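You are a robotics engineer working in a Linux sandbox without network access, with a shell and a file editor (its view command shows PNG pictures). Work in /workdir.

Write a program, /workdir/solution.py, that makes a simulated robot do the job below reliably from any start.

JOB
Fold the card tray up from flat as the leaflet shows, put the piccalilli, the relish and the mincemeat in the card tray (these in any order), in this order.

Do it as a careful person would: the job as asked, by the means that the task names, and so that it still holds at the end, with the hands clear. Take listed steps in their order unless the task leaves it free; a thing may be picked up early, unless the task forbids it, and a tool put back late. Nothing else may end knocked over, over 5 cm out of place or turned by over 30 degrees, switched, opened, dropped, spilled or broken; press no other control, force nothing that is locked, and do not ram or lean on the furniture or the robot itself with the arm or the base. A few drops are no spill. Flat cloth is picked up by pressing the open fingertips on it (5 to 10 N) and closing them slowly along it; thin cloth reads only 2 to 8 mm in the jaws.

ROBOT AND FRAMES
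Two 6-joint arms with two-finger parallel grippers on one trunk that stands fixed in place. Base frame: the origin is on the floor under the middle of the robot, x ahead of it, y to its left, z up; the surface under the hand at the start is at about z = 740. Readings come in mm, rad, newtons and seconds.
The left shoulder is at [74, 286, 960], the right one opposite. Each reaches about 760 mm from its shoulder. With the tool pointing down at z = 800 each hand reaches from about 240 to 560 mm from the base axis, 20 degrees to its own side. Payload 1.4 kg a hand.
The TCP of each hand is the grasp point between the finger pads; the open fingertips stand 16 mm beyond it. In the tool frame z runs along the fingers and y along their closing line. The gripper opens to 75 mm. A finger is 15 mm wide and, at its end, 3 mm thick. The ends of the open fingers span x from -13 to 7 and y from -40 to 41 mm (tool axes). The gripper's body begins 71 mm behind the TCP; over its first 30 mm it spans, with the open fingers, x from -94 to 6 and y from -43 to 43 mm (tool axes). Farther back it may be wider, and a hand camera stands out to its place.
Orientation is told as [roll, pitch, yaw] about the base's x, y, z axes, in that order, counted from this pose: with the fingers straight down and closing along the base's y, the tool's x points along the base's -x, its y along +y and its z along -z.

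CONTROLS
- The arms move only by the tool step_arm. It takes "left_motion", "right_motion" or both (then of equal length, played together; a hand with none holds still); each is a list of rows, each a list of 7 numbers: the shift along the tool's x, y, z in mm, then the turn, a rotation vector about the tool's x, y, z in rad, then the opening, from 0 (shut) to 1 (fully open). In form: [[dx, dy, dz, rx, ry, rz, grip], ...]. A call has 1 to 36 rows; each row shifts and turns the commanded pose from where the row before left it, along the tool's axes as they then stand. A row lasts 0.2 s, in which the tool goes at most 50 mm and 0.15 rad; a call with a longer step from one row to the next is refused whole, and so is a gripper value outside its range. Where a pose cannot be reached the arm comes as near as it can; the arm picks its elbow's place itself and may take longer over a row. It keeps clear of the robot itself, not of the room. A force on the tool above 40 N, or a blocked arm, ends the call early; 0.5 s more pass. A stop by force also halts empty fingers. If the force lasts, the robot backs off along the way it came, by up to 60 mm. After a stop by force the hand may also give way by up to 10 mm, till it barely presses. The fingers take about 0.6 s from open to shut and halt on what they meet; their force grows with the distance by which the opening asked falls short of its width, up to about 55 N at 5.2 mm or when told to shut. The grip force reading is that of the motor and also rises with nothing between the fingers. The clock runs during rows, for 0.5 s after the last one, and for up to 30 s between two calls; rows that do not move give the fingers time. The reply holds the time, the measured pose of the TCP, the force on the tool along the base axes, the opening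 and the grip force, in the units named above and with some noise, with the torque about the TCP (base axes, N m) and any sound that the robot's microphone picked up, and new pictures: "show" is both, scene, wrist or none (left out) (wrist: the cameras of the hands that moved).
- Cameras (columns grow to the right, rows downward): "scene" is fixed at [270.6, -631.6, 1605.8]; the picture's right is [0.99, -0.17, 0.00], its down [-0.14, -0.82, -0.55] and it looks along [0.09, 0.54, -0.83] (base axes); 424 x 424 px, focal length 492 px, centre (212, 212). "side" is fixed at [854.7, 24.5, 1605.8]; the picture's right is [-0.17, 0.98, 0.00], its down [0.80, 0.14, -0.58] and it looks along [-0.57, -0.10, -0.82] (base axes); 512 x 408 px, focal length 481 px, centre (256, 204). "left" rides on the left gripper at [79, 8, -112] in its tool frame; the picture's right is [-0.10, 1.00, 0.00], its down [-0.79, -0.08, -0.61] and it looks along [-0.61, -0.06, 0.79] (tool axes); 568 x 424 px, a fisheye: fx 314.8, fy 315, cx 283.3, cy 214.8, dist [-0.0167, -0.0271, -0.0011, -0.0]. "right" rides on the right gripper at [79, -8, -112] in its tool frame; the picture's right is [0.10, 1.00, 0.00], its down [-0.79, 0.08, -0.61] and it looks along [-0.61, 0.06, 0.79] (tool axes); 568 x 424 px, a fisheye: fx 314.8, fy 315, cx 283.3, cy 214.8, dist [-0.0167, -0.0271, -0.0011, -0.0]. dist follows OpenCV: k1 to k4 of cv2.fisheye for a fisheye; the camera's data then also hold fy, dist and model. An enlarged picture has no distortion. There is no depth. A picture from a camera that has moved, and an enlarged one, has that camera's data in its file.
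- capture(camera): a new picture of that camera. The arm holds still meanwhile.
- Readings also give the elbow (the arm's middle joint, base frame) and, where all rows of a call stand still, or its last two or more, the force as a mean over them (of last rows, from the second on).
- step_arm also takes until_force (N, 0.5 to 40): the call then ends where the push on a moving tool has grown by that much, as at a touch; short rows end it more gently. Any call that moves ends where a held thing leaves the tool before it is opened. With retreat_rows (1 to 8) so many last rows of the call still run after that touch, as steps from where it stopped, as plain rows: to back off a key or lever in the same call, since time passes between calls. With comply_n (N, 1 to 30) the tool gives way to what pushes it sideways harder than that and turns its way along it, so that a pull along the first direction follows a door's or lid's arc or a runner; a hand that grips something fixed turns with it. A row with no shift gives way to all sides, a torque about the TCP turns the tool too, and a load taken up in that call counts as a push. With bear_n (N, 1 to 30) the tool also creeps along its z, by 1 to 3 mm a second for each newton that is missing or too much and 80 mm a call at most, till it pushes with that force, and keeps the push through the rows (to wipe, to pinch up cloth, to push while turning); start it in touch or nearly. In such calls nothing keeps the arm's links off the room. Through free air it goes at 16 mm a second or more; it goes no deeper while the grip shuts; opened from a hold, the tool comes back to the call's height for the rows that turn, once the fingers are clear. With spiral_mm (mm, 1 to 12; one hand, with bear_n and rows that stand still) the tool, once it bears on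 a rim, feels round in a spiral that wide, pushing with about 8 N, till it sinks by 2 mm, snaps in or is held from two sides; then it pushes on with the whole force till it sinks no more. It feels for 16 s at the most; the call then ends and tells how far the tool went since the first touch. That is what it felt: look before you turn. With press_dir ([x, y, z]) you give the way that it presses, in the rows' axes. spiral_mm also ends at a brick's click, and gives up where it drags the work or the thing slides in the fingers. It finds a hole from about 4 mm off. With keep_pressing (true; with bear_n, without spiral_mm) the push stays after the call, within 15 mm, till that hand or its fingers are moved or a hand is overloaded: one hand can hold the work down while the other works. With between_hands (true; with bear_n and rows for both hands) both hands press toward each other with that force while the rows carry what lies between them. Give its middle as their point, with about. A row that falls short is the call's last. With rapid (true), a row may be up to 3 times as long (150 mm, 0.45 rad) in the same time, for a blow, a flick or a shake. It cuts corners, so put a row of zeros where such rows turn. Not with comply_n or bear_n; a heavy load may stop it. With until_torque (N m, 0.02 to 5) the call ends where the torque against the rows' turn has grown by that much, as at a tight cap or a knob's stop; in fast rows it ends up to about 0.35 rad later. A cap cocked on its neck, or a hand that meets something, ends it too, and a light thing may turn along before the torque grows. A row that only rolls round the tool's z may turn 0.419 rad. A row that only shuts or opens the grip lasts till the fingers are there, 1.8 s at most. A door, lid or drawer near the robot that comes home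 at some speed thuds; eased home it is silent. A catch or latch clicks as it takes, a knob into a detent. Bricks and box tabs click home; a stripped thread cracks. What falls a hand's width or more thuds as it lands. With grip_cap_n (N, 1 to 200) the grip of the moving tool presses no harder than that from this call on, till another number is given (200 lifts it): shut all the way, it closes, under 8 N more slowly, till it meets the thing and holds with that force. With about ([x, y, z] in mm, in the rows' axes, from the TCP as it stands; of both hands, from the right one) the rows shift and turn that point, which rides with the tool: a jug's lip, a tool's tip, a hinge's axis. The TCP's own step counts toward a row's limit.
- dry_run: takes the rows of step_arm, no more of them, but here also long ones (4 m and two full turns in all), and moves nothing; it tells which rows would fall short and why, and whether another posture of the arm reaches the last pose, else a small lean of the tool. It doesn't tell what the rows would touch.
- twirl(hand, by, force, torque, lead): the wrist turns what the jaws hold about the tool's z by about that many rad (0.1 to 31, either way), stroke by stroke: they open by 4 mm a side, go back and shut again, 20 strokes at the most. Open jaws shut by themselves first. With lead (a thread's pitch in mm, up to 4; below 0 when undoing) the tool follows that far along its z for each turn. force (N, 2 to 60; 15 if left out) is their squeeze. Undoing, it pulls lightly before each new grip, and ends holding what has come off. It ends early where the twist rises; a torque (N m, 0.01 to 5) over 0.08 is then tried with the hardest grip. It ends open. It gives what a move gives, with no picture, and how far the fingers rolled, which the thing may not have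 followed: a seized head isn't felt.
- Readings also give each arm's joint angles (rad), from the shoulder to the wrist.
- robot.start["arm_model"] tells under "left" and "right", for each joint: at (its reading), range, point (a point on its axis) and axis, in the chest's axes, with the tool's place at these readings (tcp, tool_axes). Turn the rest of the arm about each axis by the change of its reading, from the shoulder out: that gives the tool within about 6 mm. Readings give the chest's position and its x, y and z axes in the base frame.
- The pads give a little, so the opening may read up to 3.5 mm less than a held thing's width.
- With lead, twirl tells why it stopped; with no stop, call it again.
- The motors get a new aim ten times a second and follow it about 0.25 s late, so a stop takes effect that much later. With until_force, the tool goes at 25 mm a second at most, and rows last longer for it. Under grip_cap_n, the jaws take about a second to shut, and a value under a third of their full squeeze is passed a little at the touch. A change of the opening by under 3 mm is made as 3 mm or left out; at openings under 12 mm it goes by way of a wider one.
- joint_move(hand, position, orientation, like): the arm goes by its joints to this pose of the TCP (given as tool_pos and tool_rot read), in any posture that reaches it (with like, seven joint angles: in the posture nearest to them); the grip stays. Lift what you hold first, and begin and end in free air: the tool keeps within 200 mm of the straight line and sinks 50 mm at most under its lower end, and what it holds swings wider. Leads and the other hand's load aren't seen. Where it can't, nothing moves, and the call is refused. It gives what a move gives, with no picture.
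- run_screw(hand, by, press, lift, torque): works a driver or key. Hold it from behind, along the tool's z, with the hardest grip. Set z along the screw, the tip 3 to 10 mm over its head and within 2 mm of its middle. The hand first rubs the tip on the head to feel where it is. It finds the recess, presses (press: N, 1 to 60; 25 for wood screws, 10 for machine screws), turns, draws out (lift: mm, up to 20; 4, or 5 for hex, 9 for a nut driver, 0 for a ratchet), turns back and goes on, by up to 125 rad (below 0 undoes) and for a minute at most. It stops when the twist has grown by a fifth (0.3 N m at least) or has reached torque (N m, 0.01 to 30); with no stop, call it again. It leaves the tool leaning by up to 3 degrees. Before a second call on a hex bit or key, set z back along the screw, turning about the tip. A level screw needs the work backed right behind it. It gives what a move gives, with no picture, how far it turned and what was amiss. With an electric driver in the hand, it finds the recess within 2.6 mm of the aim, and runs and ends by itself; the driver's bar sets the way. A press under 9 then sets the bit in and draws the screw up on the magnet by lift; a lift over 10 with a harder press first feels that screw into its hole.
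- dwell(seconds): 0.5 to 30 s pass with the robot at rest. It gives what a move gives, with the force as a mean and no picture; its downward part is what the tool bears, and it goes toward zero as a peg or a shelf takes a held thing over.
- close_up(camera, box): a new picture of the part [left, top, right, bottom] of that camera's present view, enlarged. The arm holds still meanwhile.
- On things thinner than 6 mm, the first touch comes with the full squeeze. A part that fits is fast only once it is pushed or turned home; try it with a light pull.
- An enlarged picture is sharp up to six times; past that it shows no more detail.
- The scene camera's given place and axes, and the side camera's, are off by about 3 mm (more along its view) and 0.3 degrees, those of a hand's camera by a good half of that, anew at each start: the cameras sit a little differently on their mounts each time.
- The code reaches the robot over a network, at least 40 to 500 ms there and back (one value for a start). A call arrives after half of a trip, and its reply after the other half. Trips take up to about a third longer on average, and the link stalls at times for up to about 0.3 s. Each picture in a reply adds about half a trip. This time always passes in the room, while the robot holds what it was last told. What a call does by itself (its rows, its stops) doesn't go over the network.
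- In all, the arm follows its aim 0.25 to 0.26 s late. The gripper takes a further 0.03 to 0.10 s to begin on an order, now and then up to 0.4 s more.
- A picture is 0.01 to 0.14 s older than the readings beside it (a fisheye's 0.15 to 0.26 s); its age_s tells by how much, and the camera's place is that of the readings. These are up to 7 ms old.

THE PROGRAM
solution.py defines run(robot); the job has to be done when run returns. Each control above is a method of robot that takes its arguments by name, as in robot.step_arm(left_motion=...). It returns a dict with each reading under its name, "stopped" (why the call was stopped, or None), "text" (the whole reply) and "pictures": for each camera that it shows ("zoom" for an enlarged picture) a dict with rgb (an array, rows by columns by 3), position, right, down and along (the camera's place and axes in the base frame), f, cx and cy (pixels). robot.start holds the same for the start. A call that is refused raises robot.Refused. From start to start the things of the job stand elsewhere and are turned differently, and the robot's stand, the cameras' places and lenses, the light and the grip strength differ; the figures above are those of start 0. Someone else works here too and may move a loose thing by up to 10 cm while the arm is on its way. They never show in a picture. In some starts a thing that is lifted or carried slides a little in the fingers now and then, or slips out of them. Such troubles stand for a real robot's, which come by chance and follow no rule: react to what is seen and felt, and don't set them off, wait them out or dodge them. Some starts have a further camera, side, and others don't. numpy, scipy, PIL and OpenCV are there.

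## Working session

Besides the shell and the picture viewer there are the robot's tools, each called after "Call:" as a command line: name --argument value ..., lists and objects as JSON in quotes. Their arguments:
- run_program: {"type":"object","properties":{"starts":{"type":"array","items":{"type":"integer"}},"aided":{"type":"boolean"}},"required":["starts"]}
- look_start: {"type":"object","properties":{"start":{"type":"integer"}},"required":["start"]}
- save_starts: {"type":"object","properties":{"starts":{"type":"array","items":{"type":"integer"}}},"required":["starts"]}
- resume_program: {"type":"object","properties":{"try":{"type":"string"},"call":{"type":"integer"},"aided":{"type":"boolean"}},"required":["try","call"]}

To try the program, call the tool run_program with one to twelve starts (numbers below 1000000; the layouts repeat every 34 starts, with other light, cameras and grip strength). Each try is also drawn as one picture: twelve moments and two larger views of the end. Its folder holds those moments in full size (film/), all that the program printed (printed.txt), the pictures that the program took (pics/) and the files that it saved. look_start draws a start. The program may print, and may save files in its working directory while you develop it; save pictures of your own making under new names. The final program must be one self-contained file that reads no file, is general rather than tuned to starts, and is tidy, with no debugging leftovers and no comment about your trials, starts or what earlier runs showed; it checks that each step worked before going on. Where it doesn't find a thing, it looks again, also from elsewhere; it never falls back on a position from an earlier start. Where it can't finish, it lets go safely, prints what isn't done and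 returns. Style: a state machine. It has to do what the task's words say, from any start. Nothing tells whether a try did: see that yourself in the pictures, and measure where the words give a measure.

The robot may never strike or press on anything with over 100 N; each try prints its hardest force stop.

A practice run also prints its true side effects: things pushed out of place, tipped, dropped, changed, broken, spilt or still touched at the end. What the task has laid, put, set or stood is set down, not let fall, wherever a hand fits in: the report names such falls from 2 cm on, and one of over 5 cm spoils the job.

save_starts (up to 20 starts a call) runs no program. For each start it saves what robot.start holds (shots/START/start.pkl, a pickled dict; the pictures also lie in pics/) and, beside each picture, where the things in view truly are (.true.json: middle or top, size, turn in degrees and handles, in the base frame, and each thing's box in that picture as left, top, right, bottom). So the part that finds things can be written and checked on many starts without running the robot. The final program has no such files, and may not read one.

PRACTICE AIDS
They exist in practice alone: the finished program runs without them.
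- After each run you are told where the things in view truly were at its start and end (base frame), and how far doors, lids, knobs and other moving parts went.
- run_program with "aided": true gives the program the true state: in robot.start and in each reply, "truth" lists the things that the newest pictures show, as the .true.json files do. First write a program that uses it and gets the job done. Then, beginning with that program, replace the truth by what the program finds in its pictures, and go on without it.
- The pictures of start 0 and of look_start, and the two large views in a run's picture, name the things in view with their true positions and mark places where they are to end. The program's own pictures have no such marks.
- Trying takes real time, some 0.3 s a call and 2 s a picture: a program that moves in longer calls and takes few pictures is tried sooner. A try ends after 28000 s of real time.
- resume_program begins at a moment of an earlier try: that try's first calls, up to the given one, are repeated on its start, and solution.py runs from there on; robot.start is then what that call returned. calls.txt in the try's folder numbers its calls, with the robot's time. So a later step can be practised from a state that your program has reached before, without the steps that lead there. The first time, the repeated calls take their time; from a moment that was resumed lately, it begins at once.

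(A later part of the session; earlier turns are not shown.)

```bash
cd /workdir; wc -l src/*.py; ls runs | tail -20
```

```text
  109 src/10_head.py
  159 src/20_arm.py
  303 src/30_motion.py
  133 src/40_tray.py
  330 src/50_vision.py
  353 src/60_folding.py
  221 src/70_moving.py
  313 src/90_job.py
 1921 total
098_start31
098_start32
099_start24
100_start24
101_start24
102_start24
103_start19
103_start24
103_start36
103_start39
103_start41
103_start45
103_start50
103_start55
103_start60
103_start63
103_start64
103_start67
104_start50
105_start50
```

```bash
cd /workdir; cat src/10_head.py src/20_arm.py
```

```text
"""Folds a card tray up from its flat blank and stands three jars in it.

The hand cameras find the blank, whose known outline also calibrates the arms.
A state machine then looks at the tray, picks the next step from what it sees,
does that step and looks again.

Lengths are in mm, forces in N and angles in degrees, except joint angles (rad).
The tray's frame has its origin on the table under the middle of the base, x across
the tray away from the robot, y along it to the left and z up.  A long wall is
named by the sign of x (`side`), an end by the sign of y (`end`).
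"""
import collections
import contextlib
import itertools
import re
from dataclasses import astuple, dataclass, field, replace

import cv2
import numpy as np
from scipy import ndimage
from scipy.optimize import least_squares
from scipy.spatial.transform import Rotation

TABLE = 740.0
SIGNS = (1, -1)
HANDS = {1: "left", -1: "right"}


class Trouble(Exception):
    """A step cannot go on; the state machine lets go, looks and decides anew."""


# ---------------------------------------------------------------------- geometry

def vec(*values):
    return np.array(values, float)


def from_rotvec(v):
    return cv2.Rodrigues(np.asarray(v, float))[0]


def to_rotvec(matrix):
    return Rotation.from_matrix(matrix).as_rotvec()


def cos_sin(degrees):
    return vec(np.cos(np.radians(degrees)), np.sin(np.radians(degrees)))


def rot_x(degrees):
    c, s = cos_sin(degrees)
    return np.array([[1, 0, 0], [0, c, -s], [0, s, c]])


def rot_y(degrees):
    c, s = cos_sin(degrees)
    return np.array([[c, 0, s], [0, 1, 0], [-s, 0, c]])


def rot_z(degrees):
    c, s = cos_sin(degrees)
    return np.array([[c, -s, 0], [s, c, 0], [0, 0, 1]])


def tan(degrees):
    return np.tan(np.radians(degrees))


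def norm(v):
    return np.linalg.norm(v, axis=-1)


def segment_gaps(a0, a1, b0, b1):
    """Distances between the segments a0-a1 and b0-b1."""
    u, v, w = a1 - a0, b1 - b0, a0 - b0
    uu, uv, vv, uw, vw = ((p * q).sum(-1) for p, q in ((u, u), (u, v), (v, v), (u, w), (v, w)))
    s = np.clip((uv * vw - vv * uw) / (uu * vv - uv * uv + 1e-6), 0, 1)
    t = np.clip((uv * s + vw) / (vv + 1e-9), 0, 1)
    s = np.clip((uv * t - uw) / (uu + 1e-9), 0, 1)
    return norm(w + s[..., None] * u - t[..., None] * v)


@dataclass(frozen=True)
class Frame:
    """A frame that lies on the table, turned by `yaw` from the base frame."""
    x: float = 0.0
    y: float = 0.0
    yaw: float = 0.0

    @property
    def origin(self):
        return vec(self.x, self.y, TABLE)

    @property
    def axes(self):
        return rot_z(self.yaw)

    def to_base(self, points):
        return np.asarray(points, float) @ self.axes.T + self.origin

    def from_base(self, points):
        return (np.asarray(points, float) - self.origin) @ self.axes

    def toward(self, other, part):
        here, there = (vec(f.x, f.y, f.yaw) for f in (self, other))
        return Frame(*(here + (there - here) * part))


# -------------------------------------------------------------------------- arms

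DOWN = np.diag([-1.0, 1.0, -1.0])       # fingers down, closing along y, camera toward the robot
TIP = vec(0, 0, 16)                     # between the fingertips, in the tool frame
FULL = 75.0                             # widest opening
JOINT_LOW = vec(-2.58, -1.536, 0.035, -1.536, -1.536, -2.059)
JOINT_HIGH = vec(2.58, 2.059, 3.054, 1.536, 1.536, 2.059)
UPPER_ARM, FOREARM, WRIST, HAND = 264.0, vec(-60, 0, 245), 74.0, vec(44, 0, 166.3)
SERVO_STIFFNESS = vec(300, 380, 330, 10, 11, 8) * 1e3         # N mm / rad, seen by the motors
LINK_STIFFNESS = vec(1200, 1200, 1200, 100, 100, 100) * 1e3   # N mm / rad, not seen by them
JOINT_FRICTION = vec(1.5, 2, 1.5, 0.15, 0.15, 0.1) * 1e3      # N mm
FRICTION_WAYS = np.array(list(itertools.product(SIGNS, repeat=6)))
PLATFORM_FRONT, PLATFORM_TOP = 161.0, 870.0                   # the arms keep out of this block

# Capsules round the arm: link, one end, other end, radius.
CAPSULES = np.array([
    [0, 0, 0, 0, 3, -3, 264, 48], [1, -42, 5, -30, -72, -2, 9, 86],
    [1, -63, -4, 59, -43, 2, 244, 29], [1, -67, -1, 244, -58, 2, 258, 46],
    [2, -73, 1, 51, -75, 1, 81, 30], [2, 0, 3, 1, -40, -14, 59, 16],
    [3, -53, 13, -202, -41, -6, -140, 26], [3, -99, -40, -81, -89, 45, -71, 11],
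    [3, -18, -45, -79, -15, 49, -86, 10], [3, -100, 0, -56, -2, 7, 3, 9],
    [3, -16, -10, -48, 16, 6, -1, 8], [3, 10, 1, -112, 92, 2, -123, 10]], float)

# Balls round the hand: x, y, z, radius.  A finger's y counts from its pad.
FINGER_BALLS = np.array([
    [1, 3, 12, 5], [1, 4, -8, 6], [-1, 8, -30, 9], [-4, 12, -52, 13], [-14, 3, -3, 5],
    [-28, 3, -16, 5], [-42, 4, -28, 6], [-62, 5, -44, 7], [-85, 6, -58, 8]], float)
BODY_BALLS = np.array([
    [-20, 30, -92, 24], [-20, -30, -92, 24], [-72, 30, -92, 24], [-72, -30, -92, 24],
    [-44, 0, -150, 40], [35, 0, -125, 14], [84, 0, -122, 22]], float)


def across(sign):
    """Fingers down and closing along x, with the camera toward that hand's own side."""
    return rot_z(-90 * sign) @ DOWN


def links(q, sign):
    """Origin and axes of the upper arm, the forearm, the wrist and the tool."""
    q = np.degrees(q)
    swing = rot_z(q[0])
    upper, fore, wrist = (swing @ rot_y(a) for a in np.cumsum(q[1:4]))
    tool = wrist @ rot_x(q[4]) @ rot_z(q[5])
    shoulder = vec(60, 300 * sign, 960) + 20 * swing[:, 0]
    elbow = shoulder + UPPER_ARM * upper[:, 2]
    pitch = elbow + fore @ FOREARM
    tcp = pitch + WRIST * wrist[:, 2] + tool @ HAND
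    return (shoulder, upper), (elbow, fore), (pitch, wrist), (tcp, tool)


def forward(q, sign):
    return links(q, sign)[3]


def inverse(position, axes, sign):
    """Joint angles for a pose of the tool, and the mm of reach that are left there."""
    w = position - axes @ HAND - vec(60, 300 * sign, 960)
    swing = np.arctan2(w[1], w[0])
    m = rot_z(-np.degrees(swing)) @ axes
    pitch = np.arctan2(m[0, 2], m[2, 2]) % (2 * np.pi)
    out = np.hypot(w[0], w[1]) - 20 - WRIST * np.sin(pitch)
    up = w[2] - WRIST * np.cos(pitch)
    span, fore, crook = np.hypot(out, up), norm(FOREARM), np.arctan2(-FOREARM[0], FOREARM[2])
    elbow = np.arccos(np.clip((span**2 - UPPER_ARM**2 - fore**2) / (2 * UPPER_ARM * fore), -1, 1))
    lift = np.arctan2(out, up) - np.arctan2(fore * np.sin(elbow), UPPER_ARM + fore * np.cos(elbow))
    q = vec(swing, lift, elbow + crook, pitch - lift - elbow - crook,
            np.arcsin(np.clip(-m[1, 2], -1, 1)), np.arctan2(m[1, 0], m[1, 1]))
    return q, UPPER_ARM + fore - span


def jacobian(q, sign):
    (shoulder, upper), (elbow, _), (pitch, wrist), (tcp, tool) = links(q, sign)
    yaw = pitch + WRIST * wrist[:, 2]
    points = np.array([vec(60, 300 * sign, 0), shoulder, elbow, pitch, yaw, yaw])
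    axes = np.array([vec(0, 0, 1), upper[:, 1], upper[:, 1], upper[:, 1], wrist[:, 0], tool[:, 2]])
    return np.vstack([np.cross(axes, tcp - points).T, axes.T])


def loudest_reading(q, sign, force):
    """The most that the joints' friction can make of a force in the reading; it grows as an arm stretches."""
    per_torque = np.linalg.pinv(jacobian(q, sign).T)[:3]
    return norm(force + (FRICTION_WAYS * JOINT_FRICTION) @ per_torque.T).max()


def capsule_ends(q, sign):
    frames = links(q, sign)
    origins = np.array([frames[int(k)][0] for k in CAPSULES[:, 0]])
    axes = np.array([frames[int(k)][1] for k in CAPSULES[:, 0]])
    return [origins + np.einsum("cij,cj->ci", axes, CAPSULES[:, k:k + 3]) for k in (1, 4)]


def gap_between_arms(q_left, q_right):
    (a0, a1), (b0, b1) = capsule_ends(q_left, 1), capsule_ends(q_right, -1)
    gaps = segment_gaps(a0[:, None], a1[:, None], b0[None], b1[None])
    return (gaps - CAPSULES[:, 7][:, None] - CAPSULES[:, 7][None]).min()


def gap_to_platform(q, sign):
    a, b = (ends[3:] for ends in capsule_ends(q, sign))
    p = a + (b - a) * np.linspace(0, 1, 6)[:, None, None]
    gaps = np.hypot(np.maximum(p[..., 0] - PLATFORM_FRONT + 25, 0),
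                    np.maximum(p[..., 2] - PLATFORM_TOP + 25, 0))
    return (gaps - CAPSULES[3:, 7] - 25).min()


def hand_balls(position, axes, opening):
    """Centres and radii of the balls round a hand whose TCP is at `position`."""
    finger = FINGER_BALLS + vec(0, opening / 2, 0, 0)
    balls = np.vstack([finger, finger * vec(1, -1, 1, 1), BODY_BALLS])
    return position + balls[:, :3] @ axes.T, balls[:, 3]


def wrist_balls(position, axes, sign):
    """Centres and radii of the balls round the wrist's housings."""
    ends = capsule_ends(inverse(position, axes, sign)[0], sign)
    return np.vstack([end[3:6] for end in ends]), np.tile(CAPSULES[3:6, 7], 2)


def read_pose(reply, sign):
    hand = HANDS[sign]
    turn = Rotation.from_euler("xyz", reply[hand + "_tool_rot"]).as_matrix()
    return vec(*reply[hand + "_tool_pos"]), turn @ DOWN


@dataclass
class Calibration:
    """How an arm truly differs from its readings."""
    sign: int
    values: np.ndarray = field(default_factory=lambda: np.zeros(15))
    tip_lift: float = 0.0

    # Likely size of the values: joint zeros, shift of the base, shift and turn of the camera.
    SPREAD = vec(.015, .02, .02, .08, .04, .03, 20, 10, 10, 2, 2, 3, .004, .004, .004)

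    def true_pose(self, q):
        position, axes = forward(q + self.values[:6], self.sign)
        return position + self.values[6:9] + vec(0, 0, self.tip_lift), axes

    def joints(self, position, axes):
        """The joint readings at a true pose, and the mm of reach that are left."""
        q, spare = inverse(position - self.values[6:9] - vec(0, 0, self.tip_lift), axes, self.sign)
        return q - self.values[:6], spare

    def limits(self):
        """The least and the greatest readings.  A true joint has to keep off its stops, too."""
        zeros = self.values[:6]
        return JOINT_LOW + np.maximum(0, 0.03 - zeros), JOINT_HIGH - np.maximum(0, 0.03 + zeros)

    def camera(self, q):
        """Place of the hand's camera, and its right, down and along as columns."""
        position, axes = self.true_pose(q)
        s = self.sign
        mount = Rotation.from_matrix([[-0.0975 * s, -0.7867, -0.6096],
                                      [0.9952, -0.077 * s, -0.0597 * s],
                                      [0, -0.6125, 0.7904]]).as_matrix()
        place = position - vec(0, 0, self.tip_lift) + axes @ (vec(79, 8 * s, -112) + self.values[9:12])
        return place, axes @ from_rotvec(self.values[12:15]) @ mount
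```

```bash
cd /workdir; cat src/30_motion.py
```

```text
# ------------------------------------------------------------------------ motion

ROWS_PER_CALL = 36


@dataclass
class Way:
    """A waypoint: the tool point `tip` is at `at`, with the tool's axes `axes`.

    The joints are soft, so a force or torque that the tip is to exert is turned
    into a command that lies beyond the pose.  What is None stays as it was,
    except that a waypoint without `force` and `torque` exerts none.
    """
    at: tuple = None
    axes: np.ndarray = None
    opening: float = None
    rows: int = 1
    tip: np.ndarray = None
    force: tuple = None
    torque: tuple = None
    keep: bool = False


def wait(rows=2, opening=None):
    """Rows in which the pose and the push stay as they are."""
    return Way(opening=opening, rows=rows, keep=True)


@dataclass
class Aim:
    """What an arm is told in one row: true pose, push, opening, and the pose to command."""
    position: np.ndarray
    axes: np.ndarray
    wrench: np.ndarray
    opening: float
    tip: np.ndarray
    command: tuple = None


class Arms:
    """Moves both arms along waypoints that are given in a frame on the table."""

    def __init__(self, robot):
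        self.robot = robot
        self.reply = robot.start
        self.frame = Frame()
        self.calibration = {s: Calibration(s) for s in SIGNS}
        self.aim = {}
        self.clicks = 0             # heard since an end was rolled
        self.surroundings = None
        for sign in SIGNS:
            self.take_command(sign, read_pose(self.reply, sign), self.width(sign))

    # ---- readings

    def width(self, sign):
        return min(FULL, self.reply[HANDS[sign] + "_width"])

    def grip_force(self, sign):
        return self.reply[HANDS[sign] + "_grip_force"]

    def joints(self, sign):
        return inverse(*read_pose(self.reply, sign), sign)[0]

    def motor_torques(self, sign):
        hand = HANDS[sign]
        wrench = np.r_[self.reply[hand + "_wrist_force"], 1e3 * vec(*self.reply[hand + "_wrist_torque"])]
        return -jacobian(self.joints(sign), sign).T @ wrench

    def force(self, sign):
        """The force that the tip exerts, in the frame's axes."""
        jac = jacobian(self.joints(sign), sign)
        lever = read_pose(self.reply, sign)[1] @ self.aim[sign].tip
        per_newton = jac[:3].T + jac[3:].T @ np.cross(lever, np.eye(3)).T
        force = np.linalg.lstsq(per_newton / JOINT_FRICTION[:, None],
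                                self.motor_torques(sign) / JOINT_FRICTION, rcond=None)[0]
        return force @ self.frame.axes

    def where(self, sign):
        """Where the last waypoint's tip truly is, in the frame."""
        q = self.joints(sign) - self.motor_torques(sign) / LINK_STIFFNESS
        position, axes = self.calibration[sign].true_pose(q)
        return self.frame.from_base(position + axes @ self.aim[sign].tip)

    # ---- planning

    def take_command(self, sign, command, opening):
        """Go on from a commanded pose, with no push."""
        position, axes = self.calibration[sign].true_pose(inverse(*command, sign)[0])
        self.aim[sign] = Aim(position, axes, np.zeros(6), opening, TIP, command)

    def recalibrated(self):
        for sign, aim in list(self.aim.items()):
            self.take_command(sign, aim.command, aim.opening)

    def resolve(self, way, last):
        """The aim at the end of a waypoint."""
        tip = last.tip if way.keep else TIP if way.tip is None else way.tip
        axes = last.axes if way.axes is None else self.frame.axes @ way.axes
        point = last.position + last.axes @ tip if way.at is None else self.frame.to_base(way.at)
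        wrench = last.wrench
        if not way.keep:
            force, torque = (self.frame.axes @ vec(*(v or (0, 0, 0))) for v in (way.force, way.torque))
            wrench = np.r_[force, np.cross(axes @ tip, force) + torque]
        opening = last.opening if way.opening is None else way.opening
        return Aim(point - axes @ tip, axes, wrench, opening, tip)

    def commanded_joints(self, sign, aim):
        """Joint angles to command for an aim, and the room (about mm) left to their limits."""
        q, spare = self.calibration[sign].joints(aim.position, aim.axes)
        if aim.wrench.any():
            q = q + jacobian(q, sign).T @ aim.wrench * (1 / SERVO_STIFFNESS + 1 / LINK_STIFFNESS)
        low, high = self.calibration[sign].limits()
        return q, min(3 * spare + 6, 200 * (q - low).min(), 200 * (high - q).min())

    def room(self, sign, ways):
        """The least room that an arm has at these waypoints: to its limits, a force stop and what is about."""
        aim, least = self.aim[sign], np.inf
        for way in ways:
            aim = self.resolve(way, aim)
            q, room = self.commanded_joints(sign, aim)
            least = min(least, room, gap_to_platform(q, sign))
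            if aim.wrench.any():
                resting = self.calibration[sign].joints(aim.position, aim.axes)[0]
                least = min(least, max(0, 52 - loudest_reading(resting, sign, aim.wrench[:3])))
            if self.surroundings:
                balls = hand_balls(aim.position, aim.axes, aim.opening), wrist_balls(aim.position, aim.axes, sign)
                centres, radii = map(np.concatenate, zip(*balls))
                least = min(least, (self.surroundings.clearance(centres) - radii).min() - 10)
        return least

    def roomiest(self, options, build, enough=14):
        """The first option whose waypoints {hand: ways} have enough room, else the roomiest."""
        best, most = None, -np.inf
        for option in options:
            room = min(self.room(sign, ways) for sign, ways in build(option).items())
            if room >= enough:
                return option
            if room > most:
                best, most = option, room
        return best

    def meets_body(self, sign, ways):
        """Whether, by the robot's own check, an arm would meet its body on the way along these waypoints."""
        aim, rows = self.aim[sign], []
        position, axes = aim.command
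        for way in ways:
            aim = self.resolve(way, aim)
            goal, turned = forward(self.commanded_joints(sign, aim)[0], sign)
            rows.append(np.r_[(goal - position) @ axes, to_rotvec(axes.T @ turned), 1].tolist())
            position, axes = goal, turned
        try:
            return "body" in self.robot.dry_run(**{HANDS[sign] + "_motion": rows})["text"]
        except self.robot.Refused:
            return True

    def interpolate(self, sign, ways):
        """One aim for each row."""
        last, aims = self.aim[sign], []
        low, high = self.calibration[sign].limits()
        for way in ways:
            end = self.resolve(way, last)
            start, stop = (a.position + a.axes @ end.tip for a in (last, end))
            turn = to_rotvec(last.axes.T @ end.axes)
            q, room = self.commanded_joints(sign, end)
            if room < min(-12, self.commanded_joints(sign, last)[1] - 2):
                raise Trouble(f"a pose is out of the {HANDS[sign]} arm's reach")
            command = forward(q, sign)
            rows = int(np.ceil(max(way.rows, norm(command[0] - last.command[0]) / 30, norm(stop - start) / 30,
                                   norm(to_rotvec(last.command[1].T @ command[1])) / 0.11)))
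            for part in np.arange(1, rows + 1) / rows:
                axes = last.axes @ from_rotvec(turn * part)
                aim = Aim(start + (stop - start) * part - axes @ end.tip, axes,
                          last.wrench + (end.wrench - last.wrench) * part,
                          last.opening + (end.opening - last.opening) * part, end.tip)
                aim.command = forward(np.clip(self.commanded_joints(sign, aim)[0], low + 0.01, high - 0.01), sign)
                aims.append(aim)
            last = aims[-1]
        return aims

    def as_rows(self, sign, aims):
        (position, axes), rows = self.aim[sign].command, []
        for aim in aims:
            shift, turn = (aim.command[0] - position) @ axes, to_rotvec(axes.T @ aim.command[1])
            shift, turn = shift / max(1, norm(shift) / 49), turn / max(1, norm(turn) / 0.149)
            position, axes = position + axes @ shift, axes @ from_rotvec(turn)
            aim.command = position, axes
            rows.append([*map(float, shift), *map(float, turn), float(np.clip(aim.opening / FULL, 0, 1))])
        return rows

    # ---- moving

    def call(self, control, **arguments):
        """Use a control that moves, and keep its readings and the clicks that were heard."""
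        try:
            self.reply = getattr(self.robot, control)(**arguments)
        except self.robot.Refused as refusal:
            raise Trouble(f"a move was refused: {refusal}") from refusal
        self.clicks += sum(heard.count("click") for heard in re.findall(r"heard: (.*)", self.reply["text"]))

    def resync(self):
        """A stop resets the commanded poses to about where the arms are."""
        for sign in SIGNS:
            self.take_command(sign, read_pose(self.reply, sign), self.aim[sign].opening)

    def anchor(self):
        """In free air, give the commanded poses outright: stops and long chains of rows put them off."""
        for sign in SIGNS:
            hand, (position, axes) = HANDS[sign], self.aim[sign].command
            turn = Rotation.from_matrix(axes @ DOWN).as_euler("xyz")
            with contextlib.suppress(Trouble):
                self.call("joint_move", hand=hand, position=position.tolist(), orientation=turn.tolist(),
                          like=list(self.reply[hand + "_joint angles"]))

    def dwell(self, seconds):
        self.call("dwell", seconds=seconds)

    def move(self, ways, carrying=False):
        """Play the waypoints {hand: ways} together.

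        The robot stops where a grip slackens.  On card that is part of the work, and the
        move goes on from that row; when `carrying` it raises Trouble, as does any other stop.
        """
        plan = {sign: self.interpolate(sign, w) for sign, w in ways.items()}
        length = max(map(len, plan.values()))
        for sign in SIGNS:
            aims = plan.setdefault(sign, [self.aim[sign]])
            aims += aims[-1:] * (length - len(aims))
        done = slackened = 0
        while done < length:
            batch = {sign: [replace(a) for a in aims[done:done + ROWS_PER_CALL]] for sign, aims in plan.items()}
            self.call("step_arm", **{HANDS[s] + "_motion": self.as_rows(s, aims) for s, aims in batch.items()})
            stopped, fell_short = self.reply["stopped"], "out of reach" in self.reply["text"]
            row = re.search(r"row (\d+)", stopped or "")
            played = min(int(row[1]) if row else ROWS_PER_CALL, length - done)
            for sign, aims in batch.items():
                self.aim[sign] = aims[played - 1]
            done += played
            if stopped or fell_short:
                self.resync()
                if fell_short or carrying or "left the tool" not in stopped or slackened > 8:
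                    raise Trouble(stopped or "a move fell short")
                done, slackened = done - 1, slackened + 1

    def attempt(self, ways):
        """Like move, but gives False in place of Trouble."""
        try:
            self.move(ways)
        except Trouble:
            return False
        return True

    def land(self, ways, push=9):
        """Set fingertips down {hand: way} by a move straight down; gives where they came to rest."""
        depth = dict.fromkeys(ways, 9)

        def at(sign, height, rows):
            return replace(ways[sign], at=vec(*ways[sign].at) + vec(0, 0, height), rows=rows)

        self.move({s: [at(s, 35, 1), at(s, 10, 2), at(s, -depth[s], 4), wait()] for s in ways})
        for _ in range(4):
            loose = [s for s in ways if -self.force(s)[2] < push]
            if not loose:
                break
            for sign in loose:
                depth[sign] += 3
            self.move({s: [at(s, -depth[s], 2), wait(1)] for s in loose})
        return {sign: self.where(sign) for sign in ways}

    def picture(self, sign):
        picture = self.robot.capture(camera=HANDS[sign])["pictures"][HANDS[sign]]
        return View(picture, self.joints(sign), self.calibration[sign])


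class Rehearsal(Arms):
    """Goes through steps without moving, and keeps the least room that the arms would have in them."""

    def __init__(self, arms, frame):
        super().__init__(arms.robot)
        self.calibration, self.surroundings, self.frame = arms.calibration, arms.surroundings, frame
        self.aim = {s: self.resolve(Way((0, s * 220, 140), DOWN), self.aim[s]) for s in SIGNS}
        self.least = np.inf

    def width(self, sign):
        return CARD

    def force(self, sign):
        return vec(0, 0, -np.inf)

    def where(self, sign):
        aim = self.aim[sign]
        return np.maximum(self.frame.from_base(aim.position + aim.axes @ aim.tip), vec(-np.inf, -np.inf, 0))

    def dwell(self, seconds):
        pass

    def move(self, ways, carrying=False):
        for sign, path in ways.items():
            self.least = min(self.least, self.room(sign, path))
            for way in path:
                self.aim[sign] = self.resolve(way, self.aim[sign])
```

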